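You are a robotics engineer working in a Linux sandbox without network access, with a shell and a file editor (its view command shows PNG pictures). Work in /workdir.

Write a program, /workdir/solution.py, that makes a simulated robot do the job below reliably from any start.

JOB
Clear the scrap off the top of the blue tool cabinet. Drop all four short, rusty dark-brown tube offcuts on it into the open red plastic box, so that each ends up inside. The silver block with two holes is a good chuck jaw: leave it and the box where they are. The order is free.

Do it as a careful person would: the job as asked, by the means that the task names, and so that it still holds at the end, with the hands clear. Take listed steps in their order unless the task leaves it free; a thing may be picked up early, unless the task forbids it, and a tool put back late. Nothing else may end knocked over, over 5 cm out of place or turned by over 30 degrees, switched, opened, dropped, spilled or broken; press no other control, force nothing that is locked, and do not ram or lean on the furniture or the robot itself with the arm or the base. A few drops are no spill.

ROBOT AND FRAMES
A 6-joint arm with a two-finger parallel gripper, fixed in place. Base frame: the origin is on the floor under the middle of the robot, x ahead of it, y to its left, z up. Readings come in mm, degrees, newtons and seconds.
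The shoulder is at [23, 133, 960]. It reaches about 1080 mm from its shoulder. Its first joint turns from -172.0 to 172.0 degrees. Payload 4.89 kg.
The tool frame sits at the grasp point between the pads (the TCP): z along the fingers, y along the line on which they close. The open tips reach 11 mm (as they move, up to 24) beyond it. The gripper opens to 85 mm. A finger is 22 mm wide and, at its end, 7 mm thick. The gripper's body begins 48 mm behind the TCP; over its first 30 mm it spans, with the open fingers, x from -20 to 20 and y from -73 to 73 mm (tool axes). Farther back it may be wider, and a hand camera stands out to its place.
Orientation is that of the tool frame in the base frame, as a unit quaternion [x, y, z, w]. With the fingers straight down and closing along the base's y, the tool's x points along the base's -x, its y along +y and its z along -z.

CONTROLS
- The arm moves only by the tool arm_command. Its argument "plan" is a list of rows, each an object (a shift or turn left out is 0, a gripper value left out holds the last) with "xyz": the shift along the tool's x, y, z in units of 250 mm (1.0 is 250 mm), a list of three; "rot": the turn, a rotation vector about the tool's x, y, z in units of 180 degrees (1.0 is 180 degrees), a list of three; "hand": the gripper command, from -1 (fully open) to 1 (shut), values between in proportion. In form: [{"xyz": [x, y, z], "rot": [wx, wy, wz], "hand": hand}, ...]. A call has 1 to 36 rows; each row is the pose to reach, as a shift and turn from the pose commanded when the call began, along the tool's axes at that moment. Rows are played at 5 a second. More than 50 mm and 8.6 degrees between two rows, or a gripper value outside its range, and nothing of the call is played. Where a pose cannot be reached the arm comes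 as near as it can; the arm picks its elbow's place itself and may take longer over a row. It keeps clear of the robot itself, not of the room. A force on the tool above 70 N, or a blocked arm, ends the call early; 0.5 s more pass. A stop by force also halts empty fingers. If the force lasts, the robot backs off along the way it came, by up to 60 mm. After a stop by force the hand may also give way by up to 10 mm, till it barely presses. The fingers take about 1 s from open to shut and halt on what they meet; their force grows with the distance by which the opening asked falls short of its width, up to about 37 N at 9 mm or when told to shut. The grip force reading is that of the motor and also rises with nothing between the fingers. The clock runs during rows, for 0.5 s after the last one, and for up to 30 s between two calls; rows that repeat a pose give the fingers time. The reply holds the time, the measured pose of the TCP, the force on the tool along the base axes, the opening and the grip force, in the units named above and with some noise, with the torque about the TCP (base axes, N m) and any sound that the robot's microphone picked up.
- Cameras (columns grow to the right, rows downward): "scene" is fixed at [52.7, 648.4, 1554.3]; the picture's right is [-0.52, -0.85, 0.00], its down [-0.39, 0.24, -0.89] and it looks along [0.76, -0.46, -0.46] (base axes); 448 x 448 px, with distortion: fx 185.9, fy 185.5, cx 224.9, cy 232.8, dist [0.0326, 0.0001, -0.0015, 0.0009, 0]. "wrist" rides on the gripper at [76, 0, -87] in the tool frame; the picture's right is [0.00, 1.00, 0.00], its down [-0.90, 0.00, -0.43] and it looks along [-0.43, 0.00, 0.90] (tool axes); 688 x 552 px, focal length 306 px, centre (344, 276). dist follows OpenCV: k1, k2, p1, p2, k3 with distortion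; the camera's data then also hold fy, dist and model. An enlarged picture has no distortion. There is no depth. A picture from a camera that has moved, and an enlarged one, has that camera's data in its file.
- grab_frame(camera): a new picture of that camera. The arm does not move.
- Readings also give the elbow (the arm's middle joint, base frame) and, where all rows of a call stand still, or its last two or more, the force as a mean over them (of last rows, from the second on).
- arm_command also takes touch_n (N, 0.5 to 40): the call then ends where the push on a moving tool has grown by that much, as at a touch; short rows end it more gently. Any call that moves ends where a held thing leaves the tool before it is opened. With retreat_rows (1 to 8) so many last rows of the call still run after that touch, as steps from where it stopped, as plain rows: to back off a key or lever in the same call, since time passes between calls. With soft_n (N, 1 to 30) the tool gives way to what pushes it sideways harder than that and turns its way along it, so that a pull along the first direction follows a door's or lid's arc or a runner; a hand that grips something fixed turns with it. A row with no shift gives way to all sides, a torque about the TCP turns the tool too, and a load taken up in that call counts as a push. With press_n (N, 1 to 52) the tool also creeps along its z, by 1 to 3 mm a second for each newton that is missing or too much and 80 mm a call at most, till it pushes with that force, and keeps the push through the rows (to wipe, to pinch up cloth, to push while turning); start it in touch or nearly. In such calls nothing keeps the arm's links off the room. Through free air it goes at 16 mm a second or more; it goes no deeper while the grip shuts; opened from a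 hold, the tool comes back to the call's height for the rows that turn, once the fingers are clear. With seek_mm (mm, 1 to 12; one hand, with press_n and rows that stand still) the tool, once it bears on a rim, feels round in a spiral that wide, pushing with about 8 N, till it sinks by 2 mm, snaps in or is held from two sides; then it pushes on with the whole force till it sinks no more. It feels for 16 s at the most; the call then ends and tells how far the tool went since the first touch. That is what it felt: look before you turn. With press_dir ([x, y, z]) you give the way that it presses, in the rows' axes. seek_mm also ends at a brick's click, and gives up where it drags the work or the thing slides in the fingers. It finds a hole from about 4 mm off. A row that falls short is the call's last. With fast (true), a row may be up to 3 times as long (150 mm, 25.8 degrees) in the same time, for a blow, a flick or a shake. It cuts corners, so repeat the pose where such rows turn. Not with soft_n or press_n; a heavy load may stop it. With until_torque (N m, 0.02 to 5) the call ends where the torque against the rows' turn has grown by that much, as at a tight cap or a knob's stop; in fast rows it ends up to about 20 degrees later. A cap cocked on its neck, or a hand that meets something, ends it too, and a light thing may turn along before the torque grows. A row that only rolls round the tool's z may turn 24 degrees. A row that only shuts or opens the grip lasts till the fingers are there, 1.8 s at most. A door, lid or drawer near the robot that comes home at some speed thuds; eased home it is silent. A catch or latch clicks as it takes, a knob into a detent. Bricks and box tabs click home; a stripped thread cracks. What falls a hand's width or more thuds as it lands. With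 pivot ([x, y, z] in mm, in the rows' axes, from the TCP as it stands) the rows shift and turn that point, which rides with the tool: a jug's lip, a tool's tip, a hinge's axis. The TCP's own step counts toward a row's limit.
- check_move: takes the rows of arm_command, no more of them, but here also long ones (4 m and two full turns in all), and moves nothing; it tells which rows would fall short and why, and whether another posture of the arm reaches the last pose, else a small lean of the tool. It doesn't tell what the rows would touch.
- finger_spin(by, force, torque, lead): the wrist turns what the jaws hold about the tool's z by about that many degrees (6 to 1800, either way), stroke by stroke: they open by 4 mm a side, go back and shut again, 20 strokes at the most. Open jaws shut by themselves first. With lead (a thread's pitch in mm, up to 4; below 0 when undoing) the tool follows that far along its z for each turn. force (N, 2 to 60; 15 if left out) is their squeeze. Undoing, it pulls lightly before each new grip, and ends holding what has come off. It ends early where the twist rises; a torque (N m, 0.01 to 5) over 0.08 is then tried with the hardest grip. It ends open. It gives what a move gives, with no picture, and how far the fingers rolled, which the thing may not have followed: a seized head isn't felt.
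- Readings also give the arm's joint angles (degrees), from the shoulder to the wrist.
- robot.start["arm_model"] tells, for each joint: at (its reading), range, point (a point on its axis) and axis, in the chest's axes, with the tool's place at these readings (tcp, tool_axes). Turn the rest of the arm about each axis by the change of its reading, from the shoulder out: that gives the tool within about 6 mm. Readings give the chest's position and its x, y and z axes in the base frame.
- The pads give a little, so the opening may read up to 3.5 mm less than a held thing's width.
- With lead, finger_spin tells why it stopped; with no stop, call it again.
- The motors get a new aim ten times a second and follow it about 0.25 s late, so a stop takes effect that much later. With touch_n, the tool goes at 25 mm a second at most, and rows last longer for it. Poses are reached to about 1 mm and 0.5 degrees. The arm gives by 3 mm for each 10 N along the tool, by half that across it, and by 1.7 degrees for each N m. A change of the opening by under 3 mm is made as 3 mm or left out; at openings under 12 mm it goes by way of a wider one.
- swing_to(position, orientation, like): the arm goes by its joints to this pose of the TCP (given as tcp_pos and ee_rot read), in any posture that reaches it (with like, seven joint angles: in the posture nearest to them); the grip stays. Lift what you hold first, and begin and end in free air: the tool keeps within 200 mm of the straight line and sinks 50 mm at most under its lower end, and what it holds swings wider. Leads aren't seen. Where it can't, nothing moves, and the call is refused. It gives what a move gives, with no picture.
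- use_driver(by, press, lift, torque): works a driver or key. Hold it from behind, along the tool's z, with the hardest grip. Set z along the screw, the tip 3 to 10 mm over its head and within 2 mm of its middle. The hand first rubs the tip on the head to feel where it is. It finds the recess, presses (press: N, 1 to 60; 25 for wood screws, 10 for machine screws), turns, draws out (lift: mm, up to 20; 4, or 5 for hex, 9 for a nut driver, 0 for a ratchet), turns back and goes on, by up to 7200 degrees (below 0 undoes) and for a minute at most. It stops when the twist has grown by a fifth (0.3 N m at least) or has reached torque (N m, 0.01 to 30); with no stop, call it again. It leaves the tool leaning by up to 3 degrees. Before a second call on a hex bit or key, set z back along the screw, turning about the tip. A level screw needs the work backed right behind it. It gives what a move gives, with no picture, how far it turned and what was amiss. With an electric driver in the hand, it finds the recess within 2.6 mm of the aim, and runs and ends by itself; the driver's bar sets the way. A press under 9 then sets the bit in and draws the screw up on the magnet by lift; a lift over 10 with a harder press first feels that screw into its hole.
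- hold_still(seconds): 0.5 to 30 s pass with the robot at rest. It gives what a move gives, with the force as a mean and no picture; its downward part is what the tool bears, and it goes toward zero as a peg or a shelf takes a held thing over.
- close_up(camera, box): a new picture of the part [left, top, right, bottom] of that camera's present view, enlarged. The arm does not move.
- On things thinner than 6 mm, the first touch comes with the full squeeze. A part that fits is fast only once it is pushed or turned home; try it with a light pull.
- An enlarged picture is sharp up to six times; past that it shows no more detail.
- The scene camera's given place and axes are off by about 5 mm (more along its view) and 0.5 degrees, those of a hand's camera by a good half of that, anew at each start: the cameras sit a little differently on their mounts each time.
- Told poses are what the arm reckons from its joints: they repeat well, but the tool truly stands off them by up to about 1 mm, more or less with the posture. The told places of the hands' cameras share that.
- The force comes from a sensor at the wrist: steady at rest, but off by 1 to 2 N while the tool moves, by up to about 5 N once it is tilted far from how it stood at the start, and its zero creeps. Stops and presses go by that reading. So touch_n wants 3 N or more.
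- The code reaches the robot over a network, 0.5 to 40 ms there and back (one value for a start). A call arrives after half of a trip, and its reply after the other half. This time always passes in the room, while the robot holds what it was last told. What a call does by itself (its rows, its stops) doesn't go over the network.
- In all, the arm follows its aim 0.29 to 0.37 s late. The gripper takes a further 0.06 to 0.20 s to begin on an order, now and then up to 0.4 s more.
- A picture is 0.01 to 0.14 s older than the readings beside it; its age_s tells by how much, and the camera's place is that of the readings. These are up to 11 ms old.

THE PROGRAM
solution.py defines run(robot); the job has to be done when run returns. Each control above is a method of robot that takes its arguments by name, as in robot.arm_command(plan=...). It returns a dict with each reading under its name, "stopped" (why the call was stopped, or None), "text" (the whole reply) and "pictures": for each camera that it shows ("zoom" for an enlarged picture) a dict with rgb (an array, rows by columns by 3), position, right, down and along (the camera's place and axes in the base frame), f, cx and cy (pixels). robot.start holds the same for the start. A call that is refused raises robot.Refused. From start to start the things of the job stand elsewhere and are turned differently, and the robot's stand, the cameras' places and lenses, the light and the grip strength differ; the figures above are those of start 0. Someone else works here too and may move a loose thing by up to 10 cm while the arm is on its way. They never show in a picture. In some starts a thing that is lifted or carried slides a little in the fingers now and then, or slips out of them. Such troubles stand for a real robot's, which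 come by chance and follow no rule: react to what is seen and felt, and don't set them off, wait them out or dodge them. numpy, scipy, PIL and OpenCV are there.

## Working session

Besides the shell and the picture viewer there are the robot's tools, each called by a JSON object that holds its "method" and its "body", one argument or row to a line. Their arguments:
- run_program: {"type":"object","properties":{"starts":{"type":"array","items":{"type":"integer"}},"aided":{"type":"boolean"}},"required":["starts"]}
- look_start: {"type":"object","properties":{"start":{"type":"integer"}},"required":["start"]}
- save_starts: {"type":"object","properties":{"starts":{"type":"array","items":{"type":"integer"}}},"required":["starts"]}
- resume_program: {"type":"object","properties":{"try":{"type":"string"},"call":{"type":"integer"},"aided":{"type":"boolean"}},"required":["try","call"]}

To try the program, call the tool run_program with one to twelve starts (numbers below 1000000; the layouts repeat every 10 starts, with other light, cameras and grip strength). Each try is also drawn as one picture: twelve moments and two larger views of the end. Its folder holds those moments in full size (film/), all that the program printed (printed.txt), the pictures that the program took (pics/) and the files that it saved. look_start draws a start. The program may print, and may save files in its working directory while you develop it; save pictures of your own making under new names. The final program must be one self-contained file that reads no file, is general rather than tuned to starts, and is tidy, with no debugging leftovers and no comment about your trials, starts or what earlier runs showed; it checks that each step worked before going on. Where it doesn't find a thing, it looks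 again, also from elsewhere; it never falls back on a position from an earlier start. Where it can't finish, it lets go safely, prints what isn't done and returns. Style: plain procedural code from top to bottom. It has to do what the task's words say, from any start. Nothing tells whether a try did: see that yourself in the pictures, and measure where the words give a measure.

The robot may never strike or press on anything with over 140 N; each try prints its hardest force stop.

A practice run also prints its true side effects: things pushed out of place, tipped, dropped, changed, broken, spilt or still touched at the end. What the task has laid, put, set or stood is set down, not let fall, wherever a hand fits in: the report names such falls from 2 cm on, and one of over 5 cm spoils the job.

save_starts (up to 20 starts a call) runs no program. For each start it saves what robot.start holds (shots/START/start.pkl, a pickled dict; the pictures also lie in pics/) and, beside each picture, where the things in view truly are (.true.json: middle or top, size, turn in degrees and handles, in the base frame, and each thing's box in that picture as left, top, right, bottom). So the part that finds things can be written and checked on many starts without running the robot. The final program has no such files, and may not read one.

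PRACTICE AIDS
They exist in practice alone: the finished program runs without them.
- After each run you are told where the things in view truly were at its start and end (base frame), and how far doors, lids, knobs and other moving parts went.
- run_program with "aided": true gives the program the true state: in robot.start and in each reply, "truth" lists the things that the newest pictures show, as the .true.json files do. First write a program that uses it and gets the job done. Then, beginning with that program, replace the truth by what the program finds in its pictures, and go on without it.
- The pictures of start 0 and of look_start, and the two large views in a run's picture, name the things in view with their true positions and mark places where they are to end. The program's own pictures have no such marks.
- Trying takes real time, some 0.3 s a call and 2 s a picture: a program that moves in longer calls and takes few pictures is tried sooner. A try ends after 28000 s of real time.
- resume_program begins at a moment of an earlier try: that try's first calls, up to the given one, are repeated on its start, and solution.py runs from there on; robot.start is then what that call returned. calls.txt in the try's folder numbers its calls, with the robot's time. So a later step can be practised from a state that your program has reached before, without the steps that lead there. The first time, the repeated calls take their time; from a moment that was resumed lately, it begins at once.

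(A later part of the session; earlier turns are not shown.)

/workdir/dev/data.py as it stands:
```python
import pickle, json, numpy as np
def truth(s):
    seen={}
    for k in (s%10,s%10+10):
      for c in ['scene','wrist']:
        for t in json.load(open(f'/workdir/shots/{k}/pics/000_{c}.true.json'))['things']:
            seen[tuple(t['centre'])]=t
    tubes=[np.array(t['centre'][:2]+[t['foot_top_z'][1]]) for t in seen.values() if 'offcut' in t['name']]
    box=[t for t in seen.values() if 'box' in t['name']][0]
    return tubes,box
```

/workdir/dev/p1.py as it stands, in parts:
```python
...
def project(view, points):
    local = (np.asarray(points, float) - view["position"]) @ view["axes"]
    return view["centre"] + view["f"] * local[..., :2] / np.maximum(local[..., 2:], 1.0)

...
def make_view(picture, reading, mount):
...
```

View /workdir/pics/t1.png

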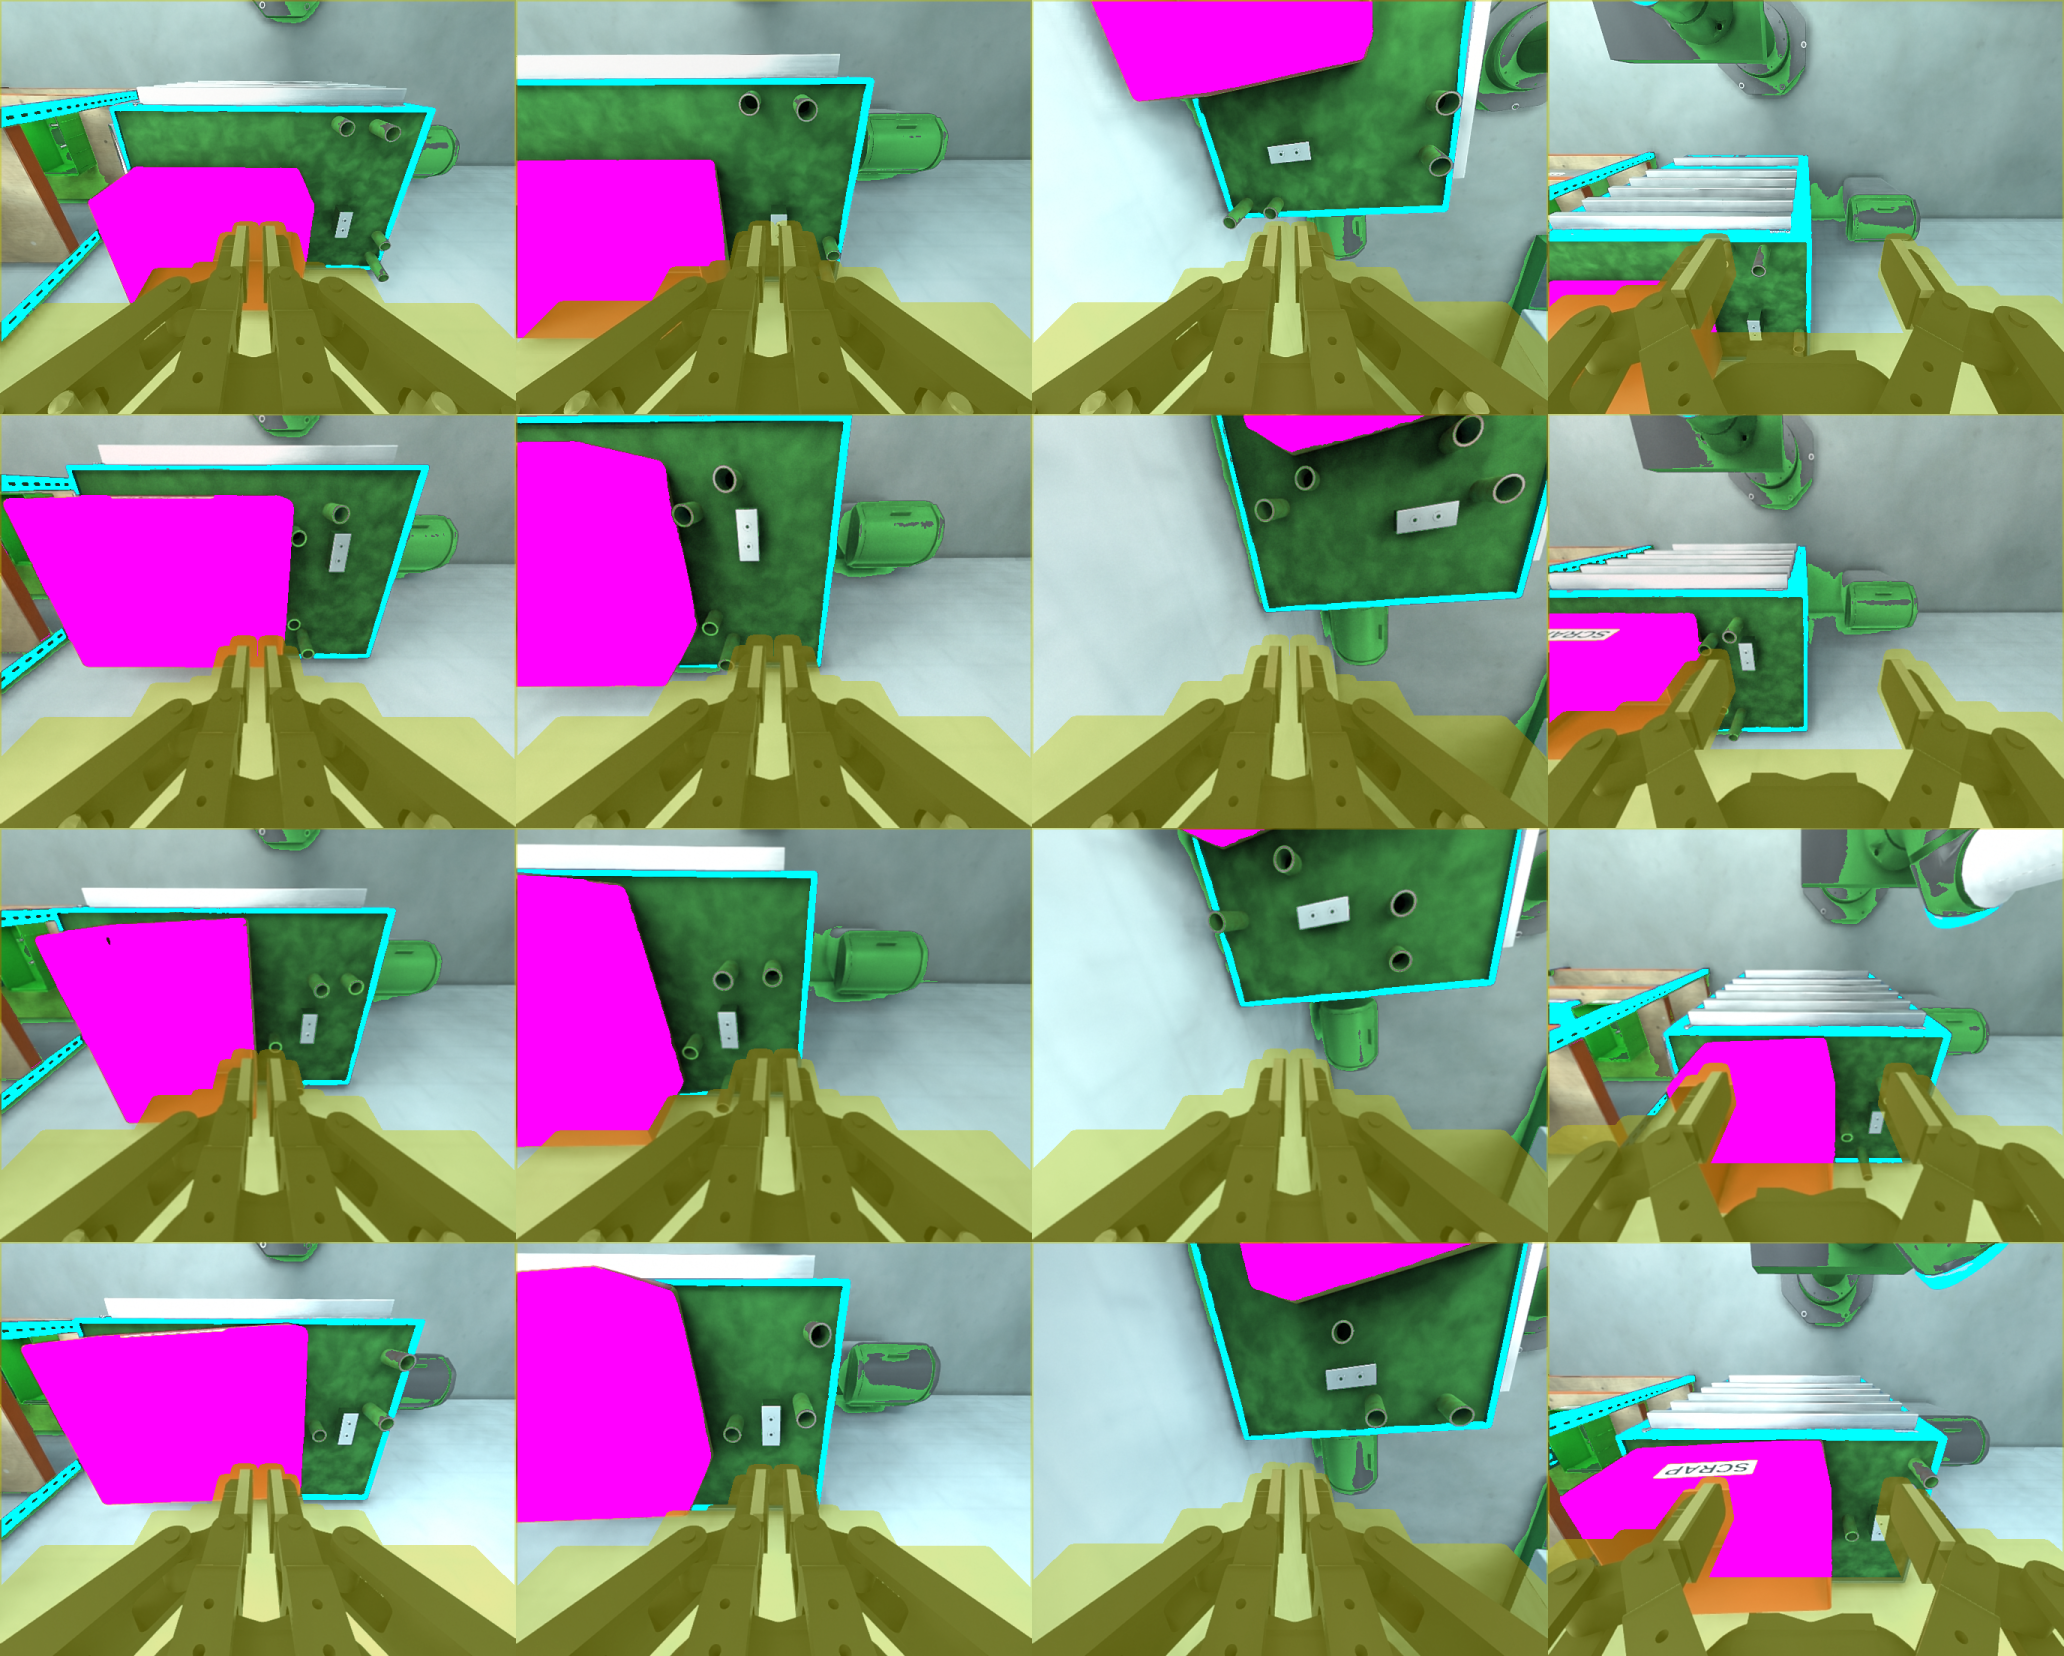

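```bash
cd /workdir/dev; cat > p2.py <<'EOF'
from p1 import *
from scipy.ndimage import map_coordinates, maximum_filter

RING = 13.6

def plan_view(view, image, z, low, high, step=1.0):
    xs, ys = np.arange(low[0], high[0], step), np.arange(low[1], high[1], step)
    grid = np.stack(np.broadcast_arrays(xs[:, None], ys[None, :], z), -1)
    uv = project(view, grid).astype(np.float32)
    return cv2.remap(image.astype(np.float32), uv[..., 0], uv[..., 1], cv2.INTER_CUBIC), grid

def ring_light(view):
    return np.log(cv2.GaussianBlur(view["rgb"][..., :2].mean(2), (0, 0), 0.6) + 15)

def ring_fit(view, light, centre, radius):
    angles = np.linspace(0, 2 * np.pi, 36, endpoint=False)
    spokes = np.stack([np.cos(angles), np.sin(angles), 0 * angles], 1)
    for reach in (3.5, 2.5):
        offsets = np.arange(-reach - 4, reach + 4.01, 0.25)
        uv = project(view, centre + spokes[:, None] * (radius + offsets)[None, :, None])
        profile = map_coordinates(light, [uv[..., 1], uv[..., 0]], order=1, mode="nearest")
        seen = map_coordinates(view["free"], [uv[..., 1], uv[..., 0]], order=0).all(1)
        middle, inner, outer = profile[:, 16:-16], profile[:, :-32], profile[:, 32:]
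        ridge = np.minimum(middle - inner, middle - outer)
        best = (2 * middle - inner - outer).argmax(1)
        index = np.arange(len(angles))
        good = seen & (ridge[index, best] > 0.08)
        if good.sum() < 12:
            return None
        basis = np.column_stack([spokes[:, :2], np.ones(len(angles))])
        found = offsets[16:-16][best]
        fit = least_squares(lambda p: basis[good] @ p - found[good], np.zeros(3), loss="cauchy", f_scale=0.4)
        centre, radius = centre + [*fit.x[:2], 0], radius + fit.x[2]
    tight = np.abs(fit.fun) < 0.9
    rise = np.where(seen, (middle - inner)[:, middle.shape[1] // 2], 0)
    return centre, radius, tight.sum() / len(angles), np.quantile(rise, 0.25), np.median(ridge[index,best][good])

def find_rings(view, z, low, high):
    light = ring_light(view)
    flat, grid = plan_view(view, light, z, low, high)
    free = plan_view(view, view["free"], z, low, high)[0] > 0.5
    scales = (view["position"][2] - z) / (view["position"][2] - z - np.array([-22, 0, 25]))
    padded = np.pad(flat, 30, mode="edge")
    rows, cols = flat.shape
    def shifted(r, a):
        i, j = 30 + int(round(r * np.cos(a))), 30 + int(round(r * np.sin(a)))
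        return padded[i:i + rows, j:j + cols]
    scores = []
    for radius in RING * scales:
        total = 0
        for a in np.linspace(0, 2 * np.pi, 24, endpoint=False):
            ring = shifted(radius, a)
            total = total + np.clip(ring - shifted(radius - 4.5, a), -0.2, 0.2) + np.clip(ring - shifted(radius + 4.5, a), -0.1, 0.2)
        scores.append(total / (24 * 0.4))
    scores = np.array(scores)
    score = scores.max(0) * free
    rings = []
    for i, j in np.argwhere((score == maximum_filter(score, 21)) & (score > 0.25)):
        fit = ring_fit(view, light, grid[i, j], RING * scales[scores[:, i, j].argmax()])
        if fit is not None:
            centre, radius, support, rise, ridge = fit
            rings.append({"view": view, "pixel": project(view, centre), "score": score[i, j], "support": support, "rise": rise, "ridge":ridge,
                          "point": view["position"] + (centre - view["position"]) * RING / radius})
    return rings
EOF
cat > t2.py <<'EOF'
from p2 import *
from data import *
import time
for s in range(10):
    o=pickle.load(open(f'../runs/004_start{s}/out.pkl','rb'))
    tubes,box=truth(s)
    for k,(r,c) in enumerate(o):
        v=make_view(c,r,np.zeros(6))
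        t=time.time()
        rings=find_rings(v,1025,(400,-600),(1080,330))
        txt=''
        hit=set()
        for g in rings:
            d=[np.linalg.norm(project(v,T)-g['pixel']) for T in tubes]
            i=np.argmin(d)
            if d[i]<9: hit.add(i); txt+=f" [T{i} {g['score']:.2f} {g['support']:.2f} {g['rise']:.2f} {g['ridge']:.2f} dz{g['point'][2]-tubes[i][2]:.0f}]"
            else: txt+=f" [FALSE {g['score']:.2f} {g['support']:.2f} {g['rise']:.2f} {g['ridge']:.2f} {g['point'].round()}]"
        miss=[i for i,T in enumerate(tubes) if i not in hit and (0<project(v,T)).all() and (project(v,T)<[687,551]).all() and v['free'][int(project(v,T)[1]),int(project(v,T)[0])]]
        print(s,k,f'{time.time()-t:.1f}s',txt,'MISS',miss)
EOF
python3 t2.py
```

```text
0 0 0.3s  [T1 1.00 0.94 0.59 0.58 dz4] [T3 0.95 0.86 0.40 0.20 dz4] [FALSE 0.31 0.22 0.02 0.18 [ 618.  147. 1082.]] [FALSE 0.46 0.33 0.02 0.42 [ 629. -447. 1112.]] [T2 0.62 0.39 0.47 0.20 dz1] [T0 1.00 1.00 0.54 0.52 dz2] [T0 1.00 1.00 0.56 0.51 dz1] [T0 1.00 1.00 0.56 0.50 dz1] [T0 1.00 1.00 0.55 0.52 dz2] MISS []
0 1 0.2s  [T1 1.00 1.00 1.14 0.81 dz-1] [T1 1.00 1.00 1.13 0.81 dz-1] [T1 1.00 1.00 1.14 0.80 dz-1] [T1 1.00 1.00 1.14 0.81 dz-1] [T1 1.00 1.00 1.13 0.81 dz-1] [T1 1.00 1.00 1.14 0.81 dz-1] [T1 1.00 1.00 1.14 0.81 dz-1] [T1 1.00 1.00 1.14 0.81 dz-1] [T1 1.00 1.00 1.13 0.80 dz-1] [T1 1.00 1.00 1.14 0.80 dz-1] [T3 1.00 1.00 0.69 0.48 dz3] [T3 1.00 1.00 0.69 0.48 dz3] [T3 1.00 1.00 0.69 0.48 dz3] [FALSE 0.51 0.31 0.02 0.29 [ 638.  171. 1033.]] [FALSE 0.40 0.31 0.01 0.19 [ 654. -105. 1045.]] [T2 0.97 1.00 0.53 0.29 dz3] [T0 1.00 1.00 0.58 0.55 dz4] [T0 1.00 1.00 0.58 0.55 dz3] [T0 1.00 1.00 0.58 0.57 dz4] [T0 1.00 1.00 0.58 0.57 dz4] MISS []
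0 2 0.2s  [T1 1.00 1.00 1.19 0.90 dz2] [T1 1.00 1.00 1.19 0.90 dz1] [T1 1.00 1.00 1.18 0.89 dz2] [T1 1.00 1.00 1.19 0.90 dz2] [T1 1.00 1.00 1.18 0.89 dz2] [T1 1.00 1.00 1.17 0.90 dz3] [T1 1.00 1.00 1.20 0.90 dz2] [T1 1.00 1.00 1.20 0.90 dz2] [T1 1.00 1.00 1.20 0.90 dz2] [T3 0.60 0.39 0.79 0.27 dz5] [T0 1.00 1.00 0.88 0.88 dz1] [T0 1.00 1.00 0.87 0.88 dz1] [T0 1.00 1.00 0.87 0.88 dz1] [T0 1.00 1.00 0.87 0.88 dz1] [T0 1.00 1.00 0.87 0.87 dz1] [T0 1.00 1.00 0.87 0.88 dz1] [T0 1.00 1.00 0.87 0.88 dz1] [T0 1.00 1.00 0.87 0.88 dz1] [FALSE 0.30 0.25 0.00 0.10 [ 808.  -62. 1126.]] [FALSE 0.34 0.25 0.00 0.23 [ 885.  -79. 1028.]] [FALSE 0.33 0.28 0.03 0.17 [ 864.  -30. 1157.]] MISS [2]
0 3 0.1s  MISS []
1 0 0.2s  [FALSE 0.30 0.28 -0.01 0.18 [ 504.   98. 1058.]] [FALSE 0.50 0.22 0.01 0.20 [ 502. -363. 1071.]] [FALSE 0.36 0.28 -0.05 0.42 [ 551. -554.  991.]] [T1 1.00 1.00 0.68 0.63 dz5] [T1 1.00 1.00 0.68 0.62 dz6] [T3 0.98 0.97 0.66 0.55 dz10] [FALSE 0.40 0.36 0.01 0.30 [ 688. -435. 1107.]] [T0 0.69 0.53 0.57 0.31 dz6] MISS [2]
1 1 0.2s  [FALSE 0.33 0.36 -0.01 0.18 [ 548.  195. 1099.]] [T1 1.00 1.00 1.33 0.89 dz5] [T1 1.00 1.00 1.33 0.89 dz4] [T1 1.00 1.00 1.33 0.89 dz5] [T1 1.00 1.00 1.33 0.89 dz5] [T1 1.00 1.00 1.33 0.89 dz4] [T1 1.00 1.00 1.33 0.89 dz4] [T1 1.00 1.00 1.33 0.88 dz5] [T3 1.00 1.00 0.92 0.86 dz4] [T3 1.00 1.00 0.92 0.86 dz4] [FALSE 0.41 0.28 0.01 0.27 [ 578.  207. 1069.]] [FALSE 0.39 0.25 0.02 0.19 [ 642.  193. 1107.]] [FALSE 0.41 0.33 0.01 0.22 [ 692.  -58. 1101.]] [T0 0.89 0.56 0.00 0.31 dz6] MISS []
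1 2 0.2s  [T1 0.90 0.86 1.20 0.98 dz3] [T3 0.92 0.86 0.86 0.76 dz6] [FALSE 0.28 0.19 -0.06 0.15 [572. 125. 972.]] [FALSE 0.47 0.33 0.01 0.52 [ 678.  -52. 1079.]] [T0 0.80 0.67 0.70 0.49 dz10] [FALSE 0.34 0.36 0.00 0.18 [ 867.  -51. 1088.]] [FALSE 0.37 0.28 0.03 0.33 [ 935.  -59. 1024.]] [FALSE 0.29 0.19 -0.00 0.32 [ 914.  -30. 1051.]] [FALSE 0.41 0.28 0.08 0.12 [ 941.  -18. 1049.]] MISS [2]
1 3 0.2s  [FALSE 0.41 0.17 -0.10 0.15 [ 613. -448.  969.]] [FALSE 0.64 0.22 0.03 0.38 [ 637. -453.  998.]] [FALSE 0.33 0.33 -0.02 0.41 [ 707. -610.  947.]] MISS []
2 0 0.2s  [FALSE 0.52 0.33 0.05 0.33 [ 494.  -91. 1109.]] [FALSE 0.46 0.36 0.01 0.49 [ 497. -505. 1083.]] [T3 0.99 0.97 0.58 0.32 dz2] [T1 1.00 1.00 0.73 0.66 dz2] [T1 1.00 1.00 0.72 0.66 dz2] [T1 1.00 1.00 0.71 0.66 dz2] [T1 1.00 1.00 0.72 0.66 dz1] [T1 1.00 1.00 0.72 0.65 dz2] [T1 1.00 1.00 0.73 0.66 dz2] [T0 1.00 1.00 0.50 0.43 dz4] [T0 1.00 1.00 0.50 0.42 dz4] [T0 1.00 1.00 0.50 0.43 dz4] [T0 1.00 1.00 0.50 0.43 dz3] [T0 1.00 1.00 0.50 0.43 dz4] MISS []
2 1 0.2s  [FALSE 0.51 0.31 0.02 0.45 [ 491. -108. 1104.]] [FALSE 0.39 0.33 0.00 0.26 [ 493.  -97. 1080.]] [FALSE 0.34 0.25 -0.02 0.12 [ 528.  168. 1084.]] [T3 1.00 1.00 0.78 0.46 dz2] [T3 1.00 1.00 0.78 0.46 dz2] [T1 1.00 1.00 0.97 0.92 dz-1] [T1 1.00 1.00 0.96 0.92 dz-1] [T1 1.00 1.00 0.97 0.92 dz-2] [T1 1.00 1.00 0.97 0.93 dz-1] [T1 1.00 1.00 0.97 0.93 dz-1] [T1 1.00 1.00 0.97 0.92 dz-0] [T1 1.00 1.00 0.97 0.92 dz-1] [T1 1.00 1.00 0.98 0.92 dz-2] [T1 1.00 1.00 0.96 0.92 dz-1] [T0 1.00 1.00 0.55 0.54 dz1] [T0 1.00 1.00 0.55 0.54 dz1] [T0 1.00 1.00 0.55 0.54 dz1] [T0 1.00 1.00 0.55 0.53 dz1] [T2 0.62 0.42 0.00 0.27 dz6] MISS []
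2 2 0.2s  [T3 0.72 0.53 0.77 0.48 dz9] [FALSE 0.47 0.25 -0.03 0.18 [ 594.  139. 1034.]] [T1 1.00 1.00 0.97 0.73 dz2] [T1 1.00 1.00 0.97 0.73 dz2] [T1 1.00 1.00 0.96 0.73 dz2] [T1 1.00 1.00 0.97 0.73 dz2] [T1 1.00 1.00 0.97 0.73 dz2] [T1 1.00 1.00 0.97 0.73 dz2] [T1 1.00 1.00 0.96 0.73 dz2] [T1 1.00 1.00 0.97 0.73 dz2] [T0 1.00 1.00 0.68 0.66 dz1] [T0 1.00 1.00 0.68 0.67 dz2] [T0 1.00 1.00 0.68 0.67 dz2] [T0 1.00 1.00 0.68 0.67 dz1] [T0 1.00 1.00 0.68 0.66 dz2] [T0 1.00 1.00 0.68 0.67 dz1] [FALSE 0.36 0.22 -0.03 0.22 [ 803.  -59. 1109.]] [T2 1.00 1.00 0.72 0.62 dz-0] [T2 1.00 1.00 0.71 0.63 dz-0] [T2 1.00 1.00 0.72 0.63 dz1] [FALSE 0.40 0.22 0.03 0.19 [ 851.  -18. 1008.]] [T2 1.00 1.00 0.71 0.63 dz0] MISS []
2 3 0.2s  [FALSE 0.38 0.25 0.00 0.32 [ 653. -571. 1040.]] MISS []
3 0 0.2s  [FALSE 0.25 0.19 -0.02 0.14 [ 603. -693.  863.]] [T1 1.00 0.97 0.60 0.54 dz9] [T3 1.00 1.00 0.71 0.64 dz4] [T3 1.00 1.00 0.70 0.64 dz4] [T3 1.00 1.00 0.71 0.64 dz4] [T3 1.00 1.00 0.71 0.64 dz4] [FALSE 0.48 0.31 0.02 0.62 [ 643. -467. 1081.]] [FALSE 0.43 0.31 -0.00 0.22 [678. -23. 993.]] [FALSE 0.35 0.28 0.02 0.38 [ 628. -447. 1132.]] [T0 0.80 0.61 0.57 0.35 dz-4] MISS []
3 1 0.2s  [T1 1.00 1.00 1.05 0.85 dz3] [T1 1.00 1.00 1.06 0.85 dz2] [T1 1.00 1.00 1.05 0.85 dz2] [T1 1.00 1.00 1.05 0.85 dz3] [T3 1.00 1.00 0.92 0.83 dz3] [T3 1.00 1.00 0.93 0.83 dz3] [T3 1.00 1.00 0.93 0.82 dz3] [T3 1.00 1.00 0.93 0.82 dz3] [T3 1.00 1.00 0.93 0.83 dz3] [T3 1.00 1.00 0.93 0.83 dz3] [FALSE 0.40 0.42 0.01 0.27 [ 631.  -67. 1106.]] [T0 1.00 1.00 0.70 0.58 dz2] [T0 1.00 1.00 0.70 0.59 dz1] [T0 1.00 1.00 0.71 0.58 dz2] [T0 1.00 1.00 0.70 0.58 dz3] MISS []
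3 2 0.2s  [T1 1.00 1.00 0.98 0.84 dz6] [T1 1.00 1.00 0.98 0.83 dz5] [T1 1.00 1.00 0.99 0.83 dz6] [T1 1.00 1.00 0.98 0.84 dz6] [T1 1.00 1.00 0.98 0.84 dz6] [FALSE 0.45 0.31 0.00 0.55 [ 615.  -63. 1082.]] [T3 1.00 1.00 1.05 0.86 dz5] [T3 1.00 1.00 1.05 0.86 dz5] [T3 1.00 1.00 1.05 0.85 dz5] [T3 1.00 1.00 1.05 0.86 dz4] [T3 1.00 1.00 1.04 0.85 dz6] [FALSE 0.40 0.17 0.03 0.18 [697. 168. 973.]] [T0 1.00 1.00 0.80 0.43 dz6] [T0 1.00 1.00 0.82 0.43 dz7] [T0 1.00 1.00 0.81 0.43 dz6] [FALSE 0.42 0.22 -0.01 0.10 [ 722.   71. 1043.]] [FALSE 0.42 0.25 0.02 0.17 [752. 167. 976.]] [FALSE 0.31 0.25 -0.02 0.22 [ 876.  -33. 1103.]] [FALSE 0.33 0.28 0.03 0.17 [ 897.  -31. 1111.]] [T2 0.59 0.42 0.69 0.38 dz-0] MISS []
3 3 0.2s  MISS []
4 0 0.2s  [FALSE 0.51 0.39 0.09 0.32 [ 503.  -88. 1052.]] [T3 1.00 1.00 0.70 0.64 dz4] [T3 1.00 1.00 0.69 0.64 dz4] [T3 1.00 1.00 0.69 0.64 dz3] [FALSE 0.39 0.22 0.01 0.26 [ 517.  -67. 1097.]] [T1 0.87 0.81 1.04 0.82 dz0] [T0 1.00 1.00 0.80 0.57 dz2] [T0 1.00 1.00 0.79 0.58 dz3] [T0 1.00 1.00 0.80 0.58 dz2] [T0 1.00 1.00 0.80 0.58 dz2] [T0 1.00 1.00 0.80 0.58 dz3] [T0 1.00 1.00 0.81 0.59 dz3] [T2 0.84 0.69 0.55 0.32 dz5] MISS []
4 1 0.3s  [FALSE 0.52 0.42 0.05 0.46 [ 497. -116. 1098.]] [FALSE 0.39 0.22 0.02 0.24 [ 497. -108. 1071.]] [T3 1.00 1.00 1.60 1.02 dz1] [T3 1.00 1.00 1.60 1.02 dz1] [T3 1.00 1.00 1.60 1.01 dz1] [T3 1.00 1.00 1.60 1.02 dz1] [T3 1.00 1.00 1.60 1.02 dz1] [T3 1.00 1.00 1.60 1.02 dz1] [T3 1.00 1.00 1.60 1.02 dz1] [T3 1.00 1.00 1.61 1.01 dz1] [T3 1.00 1.00 1.60 1.02 dz1] [FALSE 0.32 0.22 -0.01 0.15 [ 527.  166. 1088.]] [T1 1.00 1.00 1.03 0.90 dz4] [T1 1.00 1.00 1.03 0.90 dz4] [T1 1.00 1.00 1.02 0.90 dz4] [T1 1.00 1.00 1.03 0.91 dz3] [T1 1.00 1.00 1.02 0.90 dz4] [T1 1.00 1.00 1.02 0.90 dz4] [T1 1.00 1.00 1.03 0.91 dz4] [FALSE 0.37 0.22 0.14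 0.18 [668. 244. 918.]] [T0 1.00 1.00 0.80 0.67 dz2] [T0 1.00 1.00 0.80 0.67 dz3] [T0 1.00 1.00 0.81 0.67 dz3] [T0 1.00 1.00 0.80 0.67 dz3] [T0 1.00 1.00 0.80 0.67 dz2] [T0 1.00 1.00 0.81 0.68 dz3] [T2 0.80 0.44 0.00 0.38 dz-1] MISS []
4 2 0.2s  [T3 1.00 1.00 1.30 0.96 dz3] [T3 1.00 1.00 1.29 0.95 dz4] [T3 1.00 1.00 1.30 0.95 dz3] [T3 1.00 1.00 1.30 0.95 dz4] [T3 1.00 1.00 1.30 0.95 dz4] [T1 1.00 0.72 0.00 1.12 dz3] [T1 1.00 0.72 0.00 1.12 dz4] [T1 1.00 0.72 0.00 1.12 dz3] [T1 1.00 0.72 0.00 1.12 dz3] [T1 1.00 0.72 0.00 1.11 dz3] [T1 1.00 0.72 0.00 1.11 dz3] [T0 1.00 1.00 1.08 1.08 dz3] [T0 1.00 1.00 1.09 1.08 dz3] [T0 1.00 1.00 1.09 1.08 dz2] [T0 1.00 1.00 1.10 1.08 dz3] [T0 1.00 1.00 1.10 1.08 dz3] [T0 1.00 1.00 1.10 1.08 dz3] [T0 1.00 1.00 1.09 1.07 dz3] [T2 1.00 1.00 0.81 0.80 dz3] [T2 1.00 1.00 0.82 0.80 dz2] [T2 1.00 1.00 0.82 0.80 dz2] [T2 1.00 1.00 0.82 0.80 dz2] [T2 1.00 1.00 0.82 0.80 dz3] [T2 1.00 1.00 0.81 0.80 dz3] [FALSE 0.39 0.22 0.00 0.23 [857. -21. 998.]] [FALSE 0.38 0.25 0.02 0.23 [868.   1. 977.]] MISS []
4 3 0.1s  [FALSE 0.35 0.31 0.03 0.32 [ 620. -728.  859.]] MISS []
5 0 0.2s  [FALSE 0.27 0.19 -0.02 0.19 [ 469.  105. 1015.]] [FALSE 0.49 0.22 0.26 0.18 [ 493. -450.  958.]] [FALSE 0.44 0.25 0.04 0.17 [ 493. -450.  982.]] [FALSE 0.47 0.33 0.02 0.34 [ 518. -518. 1027.]] [T1 1.00 1.00 0.61 0.59 dz2] [T1 1.00 1.00 0.61 0.59 dz1] [T1 1.00 1.00 0.61 0.59 dz3] [FALSE 0.38 0.25 -0.01 0.14 [560. 241. 934.]] [FALSE 0.32 0.28 -0.05 0.16 [ 555. -505. 1043.]] [FALSE 0.38 0.31 -0.00 0.14 [ 580.  121. 1140.]] [T3 1.00 1.00 0.77 0.72 dz2] [T3 1.00 1.00 0.77 0.73 dz3] [T3 1.00 1.00 0.77 0.73 dz3] [T3 1.00 1.00 0.77 0.71 dz2] [T3 1.00 1.00 0.77 0.72 dz2] [FALSE 0.47 0.36 0.01 0.68 [ 620. -431. 1104.]] [FALSE 0.46 0.31 0.01 0.24 [ 637.  -29. 1065.]] [T2 1.00 1.00 0.63 0.54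 dz2] [T2 1.00 1.00 0.63 0.54 dz1] [T0 0.99 0.97 0.49 0.50 dz3] MISS []
5 1 0.2s  [FALSE 0.30 0.22 -0.03 0.24 [ 541.  211. 1058.]] [T1 1.00 1.00 0.94 0.81 dz-1] [T1 1.00 1.00 0.94 0.81 dz0] [FALSE 0.38 0.25 0.00 0.24 [ 562.  199. 1091.]] [T3 1.00 1.00 1.05 1.02 dz-2] [T3 1.00 1.00 1.03 1.03 dz-2] [T3 1.00 1.00 1.04 1.03 dz-1] [T3 1.00 1.00 1.03 1.02 dz-1] [T3 1.00 1.00 1.04 1.03 dz-2] [FALSE 0.43 0.36 0.01 0.27 [ 635.  -74. 1059.]] [FALSE 0.45 0.22 0.04 0.19 [ 624.  190. 1118.]] [T2 1.00 0.97 0.72 0.70 dz-1] [T0 1.00 1.00 0.72 0.69 dz1] [T0 1.00 1.00 0.72 0.68 dz1] [T0 1.00 1.00 0.70 0.68 dz1] [T0 1.00 1.00 0.71 0.68 dz1] [T0 1.00 1.00 0.72 0.69 dz1] [T0 1.00 1.00 0.71 0.68 dz1] [FALSE 0.33 0.17 0.01 0.14 [ 823.  -90. 1025.]] MISS []
5 2 0.3s  [T1 1.00 1.00 0.93 0.77 dz1] [T1 1.00 1.00 0.93 0.77 dz1] [T1 1.00 1.00 0.94 0.77 dz1] [T1 1.00 1.00 0.93 0.77 dz-0] [FALSE 0.30 0.25 -0.03 0.21 [ 563.  173. 1057.]] [FALSE 0.56 0.39 0.00 0.55 [ 600.  -46. 1081.]] [T3 1.00 1.00 1.28 0.83 dz1] [T3 1.00 1.00 1.29 0.83 dz1] [T3 1.00 1.00 1.29 0.83 dz1] [T3 1.00 1.00 1.29 0.83 dz0] [T3 1.00 1.00 1.30 0.83 dz1] [FALSE 0.41 0.22 -0.00 0.15 [ 712.   85. 1028.]] [T2 1.00 1.00 0.80 0.74 dz3] [T2 1.00 1.00 0.80 0.75 dz3] [T2 1.00 1.00 0.80 0.75 dz3] [T2 1.00 1.00 0.79 0.75 dz3] [T2 1.00 1.00 0.80 0.75 dz3] [T0 1.00 1.00 0.79 0.77 dz2] [T0 1.00 1.00 0.79 0.77 dz1] [T0 1.00 1.00 0.78 0.77 dz2] [T0 1.00 1.00 0.79 0.77 dz2] [T0 1.00 1.00 0.80 0.77 dz1] [FALSE 0.36 0.28 0.00 0.21 [ 833.  -50. 1054.]] [FALSE 0.39 0.28 0.02 0.25 [ 875.  -54. 1020.]] [FALSE 0.37 0.31 0.01 0.17 [919. -20. 966.]] [FALSE 0.36 0.28 0.03 0.28 [ 874.  -20. 1089.]] MISS []
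5 3 0.2s  [FALSE 0.33 0.22 -0.10 0.46 [ 664. -576.  988.]] [FALSE 0.34 0.25 0.00 0.46 [ 713. -476. 1076.]] [FALSE 0.31 0.22 -0.00 0.43 [ 743. -520. 1009.]] MISS []
6 0 0.2s  [FALSE 0.36 0.31 -0.00 0.19 [ 496. -543. 1027.]] [FALSE 0.49 0.36 0.05 0.26 [ 526. -583.  982.]] [T3 1.00 1.00 0.86 0.76 dz7] [T3 1.00 1.00 0.86 0.77 dz6] [T3 1.00 1.00 0.85 0.76 dz6] [T1 1.00 1.00 1.06 0.85 dz1] [T1 1.00 1.00 1.06 0.85 dz-0] [T1 1.00 1.00 1.05 0.84 dz-1] [T1 1.00 1.00 1.07 0.84 dz-0] [T1 1.00 1.00 1.06 0.85 dz0] [T1 1.00 1.00 1.06 0.85 dz-1] [FALSE 0.38 0.22 -0.04 0.25 [ 588. -228. 1100.]] [FALSE 0.34 0.22 0.01 0.13 [ 583.   99. 1131.]] [FALSE 0.45 0.25 0.02 0.24 [ 653.  -31. 1039.]] [FALSE 0.45 0.36 0.00 0.51 [ 643. -475. 1068.]] [FALSE 0.38 0.31 -0.03 0.20 [ 675.   -4. 1034.]] [T2 0.77 0.64 0.87 0.56 dz14] [T0 0.83 0.75 0.54 0.40 dz13] MISS []
6 1 0.3s  [T3 1.00 1.00 1.54 0.93 dz1] [T3 1.00 1.00 1.55 0.94 dz2] [T3 1.00 1.00 1.54 0.93 dz1] [T3 1.00 1.00 1.55 0.93 dz1] [T3 1.00 1.00 1.55 0.93 dz1] [FALSE 0.33 0.31 -0.02 0.15 [ 539.  171. 1079.]] [T1 1.00 1.00 1.58 1.00 dz4] [FALSE 0.42 0.19 0.08 0.67 [547. -85. 993.]] [T1 1.00 1.00 1.58 1.00 dz4] [T1 1.00 1.00 1.59 1.00 dz3] [T1 1.00 1.00 1.58 1.00 dz4] [T1 1.00 1.00 1.59 0.99 dz4] [T1 1.00 1.00 1.60 1.00 dz4] [FALSE 0.33 0.31 0.01 0.30 [577. 243. 946.]] [FALSE 0.31 0.28 -0.03 0.13 [ 564.  168. 1092.]] [FALSE 0.28 0.17 -0.07 0.36 [ 616. -264.  995.]] [FALSE 0.26 0.22 -0.09 0.24 [ 571. -130. 1154.]] [FALSE 0.38 0.31 0.01 0.20 [ 614. -237. 1065.]] [FALSE 0.38 0.33 0.01 0.13 [ 615. -188. 1059.]] [FALSE 0.35 0.25 -0.00 0.15 [ 617. -162. 1053.]] [FALSE 0.42 0.28 0.00 0.15 [ 616. -266. 1057.]] [FALSE 0.37 0.28 0.01 0.19 [ 616. -258. 1058.]] [FALSE 0.33 0.19 0.01 0.12 [ 631. -261. 1013.]] [FALSE 0.32 0.28 0.01 0.12 [ 642. -235.  981.]] [FALSE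 0.41 0.39 0.00 0.28 [ 643.  -89. 1054.]] [FALSE 0.36 0.17 -0.31 0.27 [ 653.   18. 1080.]] [T2 1.00 0.97 0.79 0.69 dz4] [T2 1.00 1.00 0.79 0.69 dz4] [T2 1.00 0.97 0.79 0.68 dz4] [T2 1.00 0.97 0.80 0.68 dz4] [T0 0.29 0.39 0.00 0.45 dz-12] [FALSE 0.33 0.22 0.01 0.12 [ 756.  -64. 1106.]] [FALSE 0.37 0.28 0.00 0.17 [ 842.  -95. 1041.]] MISS []
6 2 0.2s  [T3 0.91 0.86 1.37 1.14 dz4] [FALSE 0.41 0.31 0.00 0.60 [ 615.  -52. 1131.]] [T2 1.00 1.00 1.20 1.18 dz0] [T2 1.00 1.00 1.19 1.17 dz1] [T2 1.00 1.00 1.20 1.18 dz1] [T2 1.00 1.00 1.20 1.18 dz1] [T2 1.00 1.00 1.20 1.17 dz1] [T2 1.00 1.00 1.19 1.17 dz0] [T2 1.00 1.00 1.20 1.18 dz1] [T2 1.00 1.00 1.20 1.18 dz1] [T2 1.00 1.00 1.19 1.17 dz0] [FALSE 0.41 0.22 -1.15 0.14 [ 698.   34. 1115.]] [FALSE 0.38 0.28 -0.00 0.17 [715.  16. 999.]] [FALSE 0.36 0.28 -0.03 0.13 [721.  -2. 963.]] [T0 1.00 1.00 0.74 0.71 dz4] [T0 1.00 1.00 0.74 0.71 dz5] [FALSE 0.33 0.22 0.00 0.14 [ 810.  -55. 1109.]] [FALSE 0.37 0.28 0.00 0.18 [ 857.  -60. 1065.]] [FALSE 0.44 0.28 0.03 0.17 [ 890.  -24. 1014.]] MISS []
6 3 0.1s  MISS []
7 0 0.3s  [FALSE 0.27 0.31 -0.10 0.31 [ 576. -727.  863.]] [T1 1.00 1.00 1.25 0.85 dz-7] [T1 1.00 1.00 1.26 0.85 dz-7] [T1 1.00 1.00 1.25 0.84 dz-7] [T1 1.00 1.00 1.25 0.84 dz-6] [T1 1.00 1.00 1.26 0.84 dz-7] [T1 1.00 1.00 1.24 0.85 dz-6] [T1 1.00 1.00 1.25 0.84 dz-6] [T1 1.00 1.00 1.25 0.84 dz-6] [T1 1.00 1.00 1.25 0.84 dz-7] [FALSE 0.29 0.19 -0.00 0.18 [ 588. -656.  939.]] [T3 1.00 1.00 0.71 0.68 dz1] [T3 1.00 1.00 0.71 0.69 dz0] [T3 1.00 1.00 0.72 0.69 dz1] [FALSE 0.26 0.22 -0.00 0.17 [ 585. -506. 1070.]] [T0 1.00 1.00 0.72 0.67 dz1] [T0 1.00 1.00 0.71 0.66 dz1] [T0 1.00 1.00 0.72 0.66 dz1] [T0 1.00 1.00 0.71 0.67 dz1] [T0 1.00 1.00 0.71 0.66 dz2] [FALSE 0.40 0.31 0.01 0.21 [ 683. -143. 1138.]] MISS []
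7 1 0.2s  [FALSE 0.49 0.22 -0.02 0.28 [ 556. -177. 1093.]] [T1 1.00 0.69 0.00 0.72 dz1] [T3 1.00 1.00 1.24 0.91 dz-3] [T3 1.00 1.00 1.24 0.92 dz-2] [T3 1.00 1.00 1.24 0.92 dz-2] [T3 1.00 1.00 1.23 0.92 dz-3] [T3 1.00 1.00 1.24 0.92 dz-2] [T3 1.00 1.00 1.24 0.92 dz-3] [FALSE 0.39 0.19 0.00 0.13 [635. 188. 982.]] [T0 1.00 1.00 0.79 0.72 dz0] [T0 1.00 1.00 0.79 0.72 dz-0] [T0 1.00 1.00 0.80 0.71 dz0] [T0 1.00 1.00 0.79 0.72 dz-0] [T0 1.00 1.00 0.79 0.72 dz1] [T0 1.00 1.00 0.79 0.72 dz-0] [T0 1.00 1.00 0.79 0.71 dz0] [FALSE 0.39 0.31 -0.00 0.20 [ 723. -182. 1075.]] [T2 1.00 1.00 0.64 0.59 dz1] [T2 1.00 1.00 0.64 0.59 dz0] [T2 1.00 1.00 0.64 0.60 dz0] [T2 1.00 1.00 0.64 0.58 dz0] [T2 1.00 1.00 0.64 0.57 dz-0] [T2 1.00 1.00 0.64 0.59 dz0] [T2 1.00 1.00 0.64 0.58 dz0] [T2 1.00 0.97 0.64 0.59 dz0] [T2 1.00 1.00 0.64 0.59 dz0] MISS []
7 2 0.2s  [T3 1.00 1.00 1.42 0.90 dz-1] [T3 1.00 1.00 1.41 0.90 dz-1] [T3 1.00 1.00 1.41 0.90 dz-1] [T3 1.00 1.00 1.41 0.90 dz-1] [T0 1.00 1.00 1.41 0.95 dz-2] [T0 1.00 1.00 1.40 0.96 dz-3] [T0 1.00 1.00 1.39 0.95 dz-3] [T0 1.00 1.00 1.41 0.96 dz-2] [T0 1.00 1.00 1.40 0.95 dz-2] [T2 1.00 1.00 0.97 0.93 dz2] [T2 1.00 1.00 0.96 0.92 dz1] [T2 1.00 1.00 0.96 0.92 dz2] [T2 1.00 1.00 0.96 0.92 dz1] [T2 1.00 1.00 0.96 0.93 dz1] [T2 1.00 1.00 0.95 0.92 dz1] MISS []
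7 3 0.2s  [T1 0.86 0.81 1.30 1.17 dz2] [FALSE 0.49 0.31 0.03 0.27 [ 667. -436. 1101.]] MISS []
8 0 0.2s  [FALSE 0.52 0.31 0.05 0.17 [ 521. -583. 1016.]] [FALSE 0.41 0.39 0.01 0.11 [ 523. -169. 1043.]] [FALSE 0.38 0.17 0.00 0.27 [ 532. -568. 1005.]] [FALSE 0.47 0.36 0.01 0.69 [ 533. -483. 1073.]] [T1 1.00 1.00 0.51 0.48 dz3] [T1 1.00 1.00 0.51 0.48 dz3] [T1 1.00 1.00 0.51 0.48 dz3] [T1 1.00 1.00 0.51 0.48 dz3] [T3 1.00 1.00 0.59 0.50 dz1] [T3 1.00 1.00 0.59 0.50 dz1] [T3 1.00 1.00 0.60 0.49 dz0] [T3 1.00 1.00 0.59 0.49 dz1] [T0 1.00 0.61 0.00 0.43 dz-6] [T0 1.00 0.61 0.00 0.44 dz-6] [T0 1.00 0.61 0.00 0.42 dz-7] [T0 1.00 0.61 0.00 0.42 dz-8] MISS []
8 1 0.2s  [FALSE 0.36 0.19 0.02 0.23 [ 569.  202. 1006.]] [T1 1.00 1.00 0.87 0.72 dz-0] [T1 1.00 1.00 0.87 0.72 dz-0] [T1 1.00 1.00 0.87 0.73 dz0] [T1 1.00 1.00 0.87 0.71 dz-0] [T1 1.00 1.00 0.87 0.73 dz-0] [T1 1.00 1.00 0.87 0.72 dz-0] [T1 1.00 1.00 0.88 0.72 dz-0] [T1 1.00 1.00 0.87 0.72 dz-1] [T1 1.00 1.00 0.87 0.72 dz-0] [T3 1.00 1.00 0.96 0.82 dz-1] [T3 1.00 1.00 0.95 0.82 dz-2] [T3 1.00 1.00 0.95 0.81 dz-1] [T3 1.00 1.00 0.95 0.82 dz-0] [T3 1.00 1.00 0.95 0.82 dz-1] [T3 1.00 1.00 0.95 0.82 dz-1] [T0 1.00 1.00 0.45 0.47 dz1] [T0 1.00 1.00 0.45 0.47 dz1] [T0 1.00 1.00 0.46 0.47 dz1] [T0 1.00 1.00 0.46 0.47 dz1] MISS []
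8 2 0.2s  [T3 1.00 1.00 1.55 0.89 dz-1] [T3 1.00 1.00 1.56 0.89 dz-0] [T3 1.00 1.00 1.55 0.89 dz-1] [T3 1.00 1.00 1.56 0.89 dz-1] [T1 1.00 1.00 1.05 0.72 dz-1] [T1 1.00 1.00 1.05 0.72 dz-1] [T3 1.00 1.00 1.56 0.89 dz-0] [T1 1.00 1.00 1.05 0.73 dz-0] [T1 1.00 1.00 1.06 0.72 dz-1] [T1 1.00 1.00 1.05 0.72 dz-1] [T1 1.00 1.00 1.04 0.72 dz-1] [T1 1.00 1.00 1.04 0.72 dz-1] [FALSE 0.45 0.25 0.04 0.13 [ 693.  137. 1005.]] [T0 1.00 1.00 0.87 0.89 dz1] [T0 1.00 1.00 0.88 0.89 dz2] [T0 1.00 1.00 0.88 0.89 dz1] [T0 1.00 1.00 0.87 0.89 dz1] [T0 1.00 1.00 0.87 0.89 dz1] [T0 1.00 1.00 0.88 0.89 dz1] [T0 1.00 1.00 0.87 0.88 dz2] [T2 0.81 0.69 0.71 0.43 dz3] [FALSE 0.37 0.22 0.01 0.19 [ 839.  -40. 1148.]] MISS []
8 3 0.2s  MISS []
9 0 0.2s  [FALSE 0.39 0.33 0.00 0.27 [ 499.  -72. 1105.]] [FALSE 0.49 0.42 0.01 0.88 [ 526. -507. 1070.]] [T3 0.99 1.00 0.72 0.38 dz13] [FALSE 0.37 0.33 0.03 0.16 [ 592. -515. 1085.]] [FALSE 0.33 0.25 -0.02 0.26 [ 627. -551. 1045.]] [T2 0.76 0.69 0.70 0.36 dz18] [T1 1.00 1.00 0.81 0.76 dz11] [T1 1.00 1.00 0.81 0.76 dz11] [T1 1.00 1.00 0.82 0.76 dz11] [T1 1.00 1.00 0.81 0.76 dz10] [T1 1.00 1.00 0.81 0.76 dz11] [T1 1.00 1.00 0.80 0.76 dz11] [T1 1.00 1.00 0.81 0.76 dz11] [T1 1.00 1.00 0.81 0.76 dz10] MISS []
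9 1 0.2s  [T3 1.00 1.00 1.02 0.86 dz10] [T3 1.00 1.00 1.02 0.85 dz10] [T3 1.00 1.00 1.02 0.86 dz10] [T3 1.00 1.00 1.02 0.86 dz10] [FALSE 0.33 0.28 0.02 0.21 [570. 230. 982.]] [FALSE 0.36 0.25 -0.01 0.13 [ 564.  174. 1068.]] [FALSE 0.32 0.19 0.09 0.16 [704. 287. 877.]] [FALSE 0.33 0.19 0.10 0.15 [ 649.  237. 1038.]] [FALSE 0.36 0.19 0.14 0.18 [670. 226. 977.]] [T2 1.00 1.00 0.75 0.75 dz10] [T2 1.00 1.00 0.75 0.74 dz10] [T2 1.00 1.00 0.75 0.75 dz10] [T1 1.00 1.00 0.79 0.78 dz12] [T1 1.00 1.00 0.79 0.78 dz11] [T1 1.00 1.00 0.79 0.78 dz11] [T1 1.00 1.00 0.80 0.78 dz12] [T1 1.00 1.00 0.79 0.79 dz12] [T1 1.00 1.00 0.79 0.78 dz12] [T1 1.00 1.00 0.80 0.79 dz12] MISS [0]
9 2 0.2s  [FALSE 0.41 0.28 0.06 0.17 [492. 169. 971.]] [T3 1.00 1.00 0.87 0.74 dz12] [T3 1.00 1.00 0.87 0.74 dz12] [T3 1.00 1.00 0.86 0.74 dz12] [FALSE 0.42 0.28 -0.01 0.14 [ 585.  103. 1090.]] [FALSE 0.32 0.25 0.01 0.31 [ 634.  136. 1047.]] [T2 1.00 1.00 0.91 0.84 dz10] [T2 1.00 1.00 0.91 0.84 dz10] [T1 1.00 1.00 1.23 1.15 dz6] [T1 1.00 1.00 1.24 1.14 dz6] [T1 1.00 1.00 1.24 1.13 dz7] [T1 1.00 1.00 1.21 1.14 dz6] [T1 1.00 1.00 1.23 1.15 dz7] [T1 1.00 1.00 1.23 1.14 dz6] [T1 1.00 1.00 1.24 1.15 dz6] [T1 1.00 1.00 1.23 1.14 dz6] [T1 1.00 1.00 1.23 1.13 dz7] [T1 1.00 1.00 1.22 1.14 dz6] [FALSE 0.33 0.22 0.02 0.12 [ 731.  150. 1075.]] MISS []
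9 3 0.2s  [FALSE 0.42 0.31 0.01 0.41 [ 642. -504. 1077.]] [T0 1.00 1.00 1.08 0.94 dz9] [T0 1.00 1.00 1.08 0.94 dz9] [T0 1.00 1.00 1.08 0.94 dz10] [T0 1.00 1.00 1.07 0.94 dz9] [T0 1.00 1.00 1.08 0.95 dz10] [T0 1.00 1.00 1.08 0.94 dz9] [T0 1.00 1.00 1.08 0.94 dz9] [T0 1.00 1.00 1.07 0.94 dz10] [T0 1.00 1.00 1.08 0.94 dz10] [FALSE 0.28 0.25 -0.00 0.16 [ 895. -246. 1018.]] [FALSE 0.36 0.25 0.00 0.13 [ 936. -195.  942.]] MISS []
```

```bash
cd /workdir; ls . dev runs; wc -l solution.py dev/*.py
```

```text
.:
dev
hull.py
kin.py
m1.py
mont.py
pics
runs
shots
solution.py
start0

dev:
data.py
p1.py
p2.py
t1.py
t2.py

runs:
002_start2
003_start3
004_start0
004_start1
004_start2
004_start3
004_start4
004_start5
004_start6
004_start7
004_start8
004_start9
   45 solution.py
   10 dev/data.py
   85 dev/p1.py
   64 dev/p2.py
   15 dev/t1.py
   19 dev/t2.py
  238 total
```

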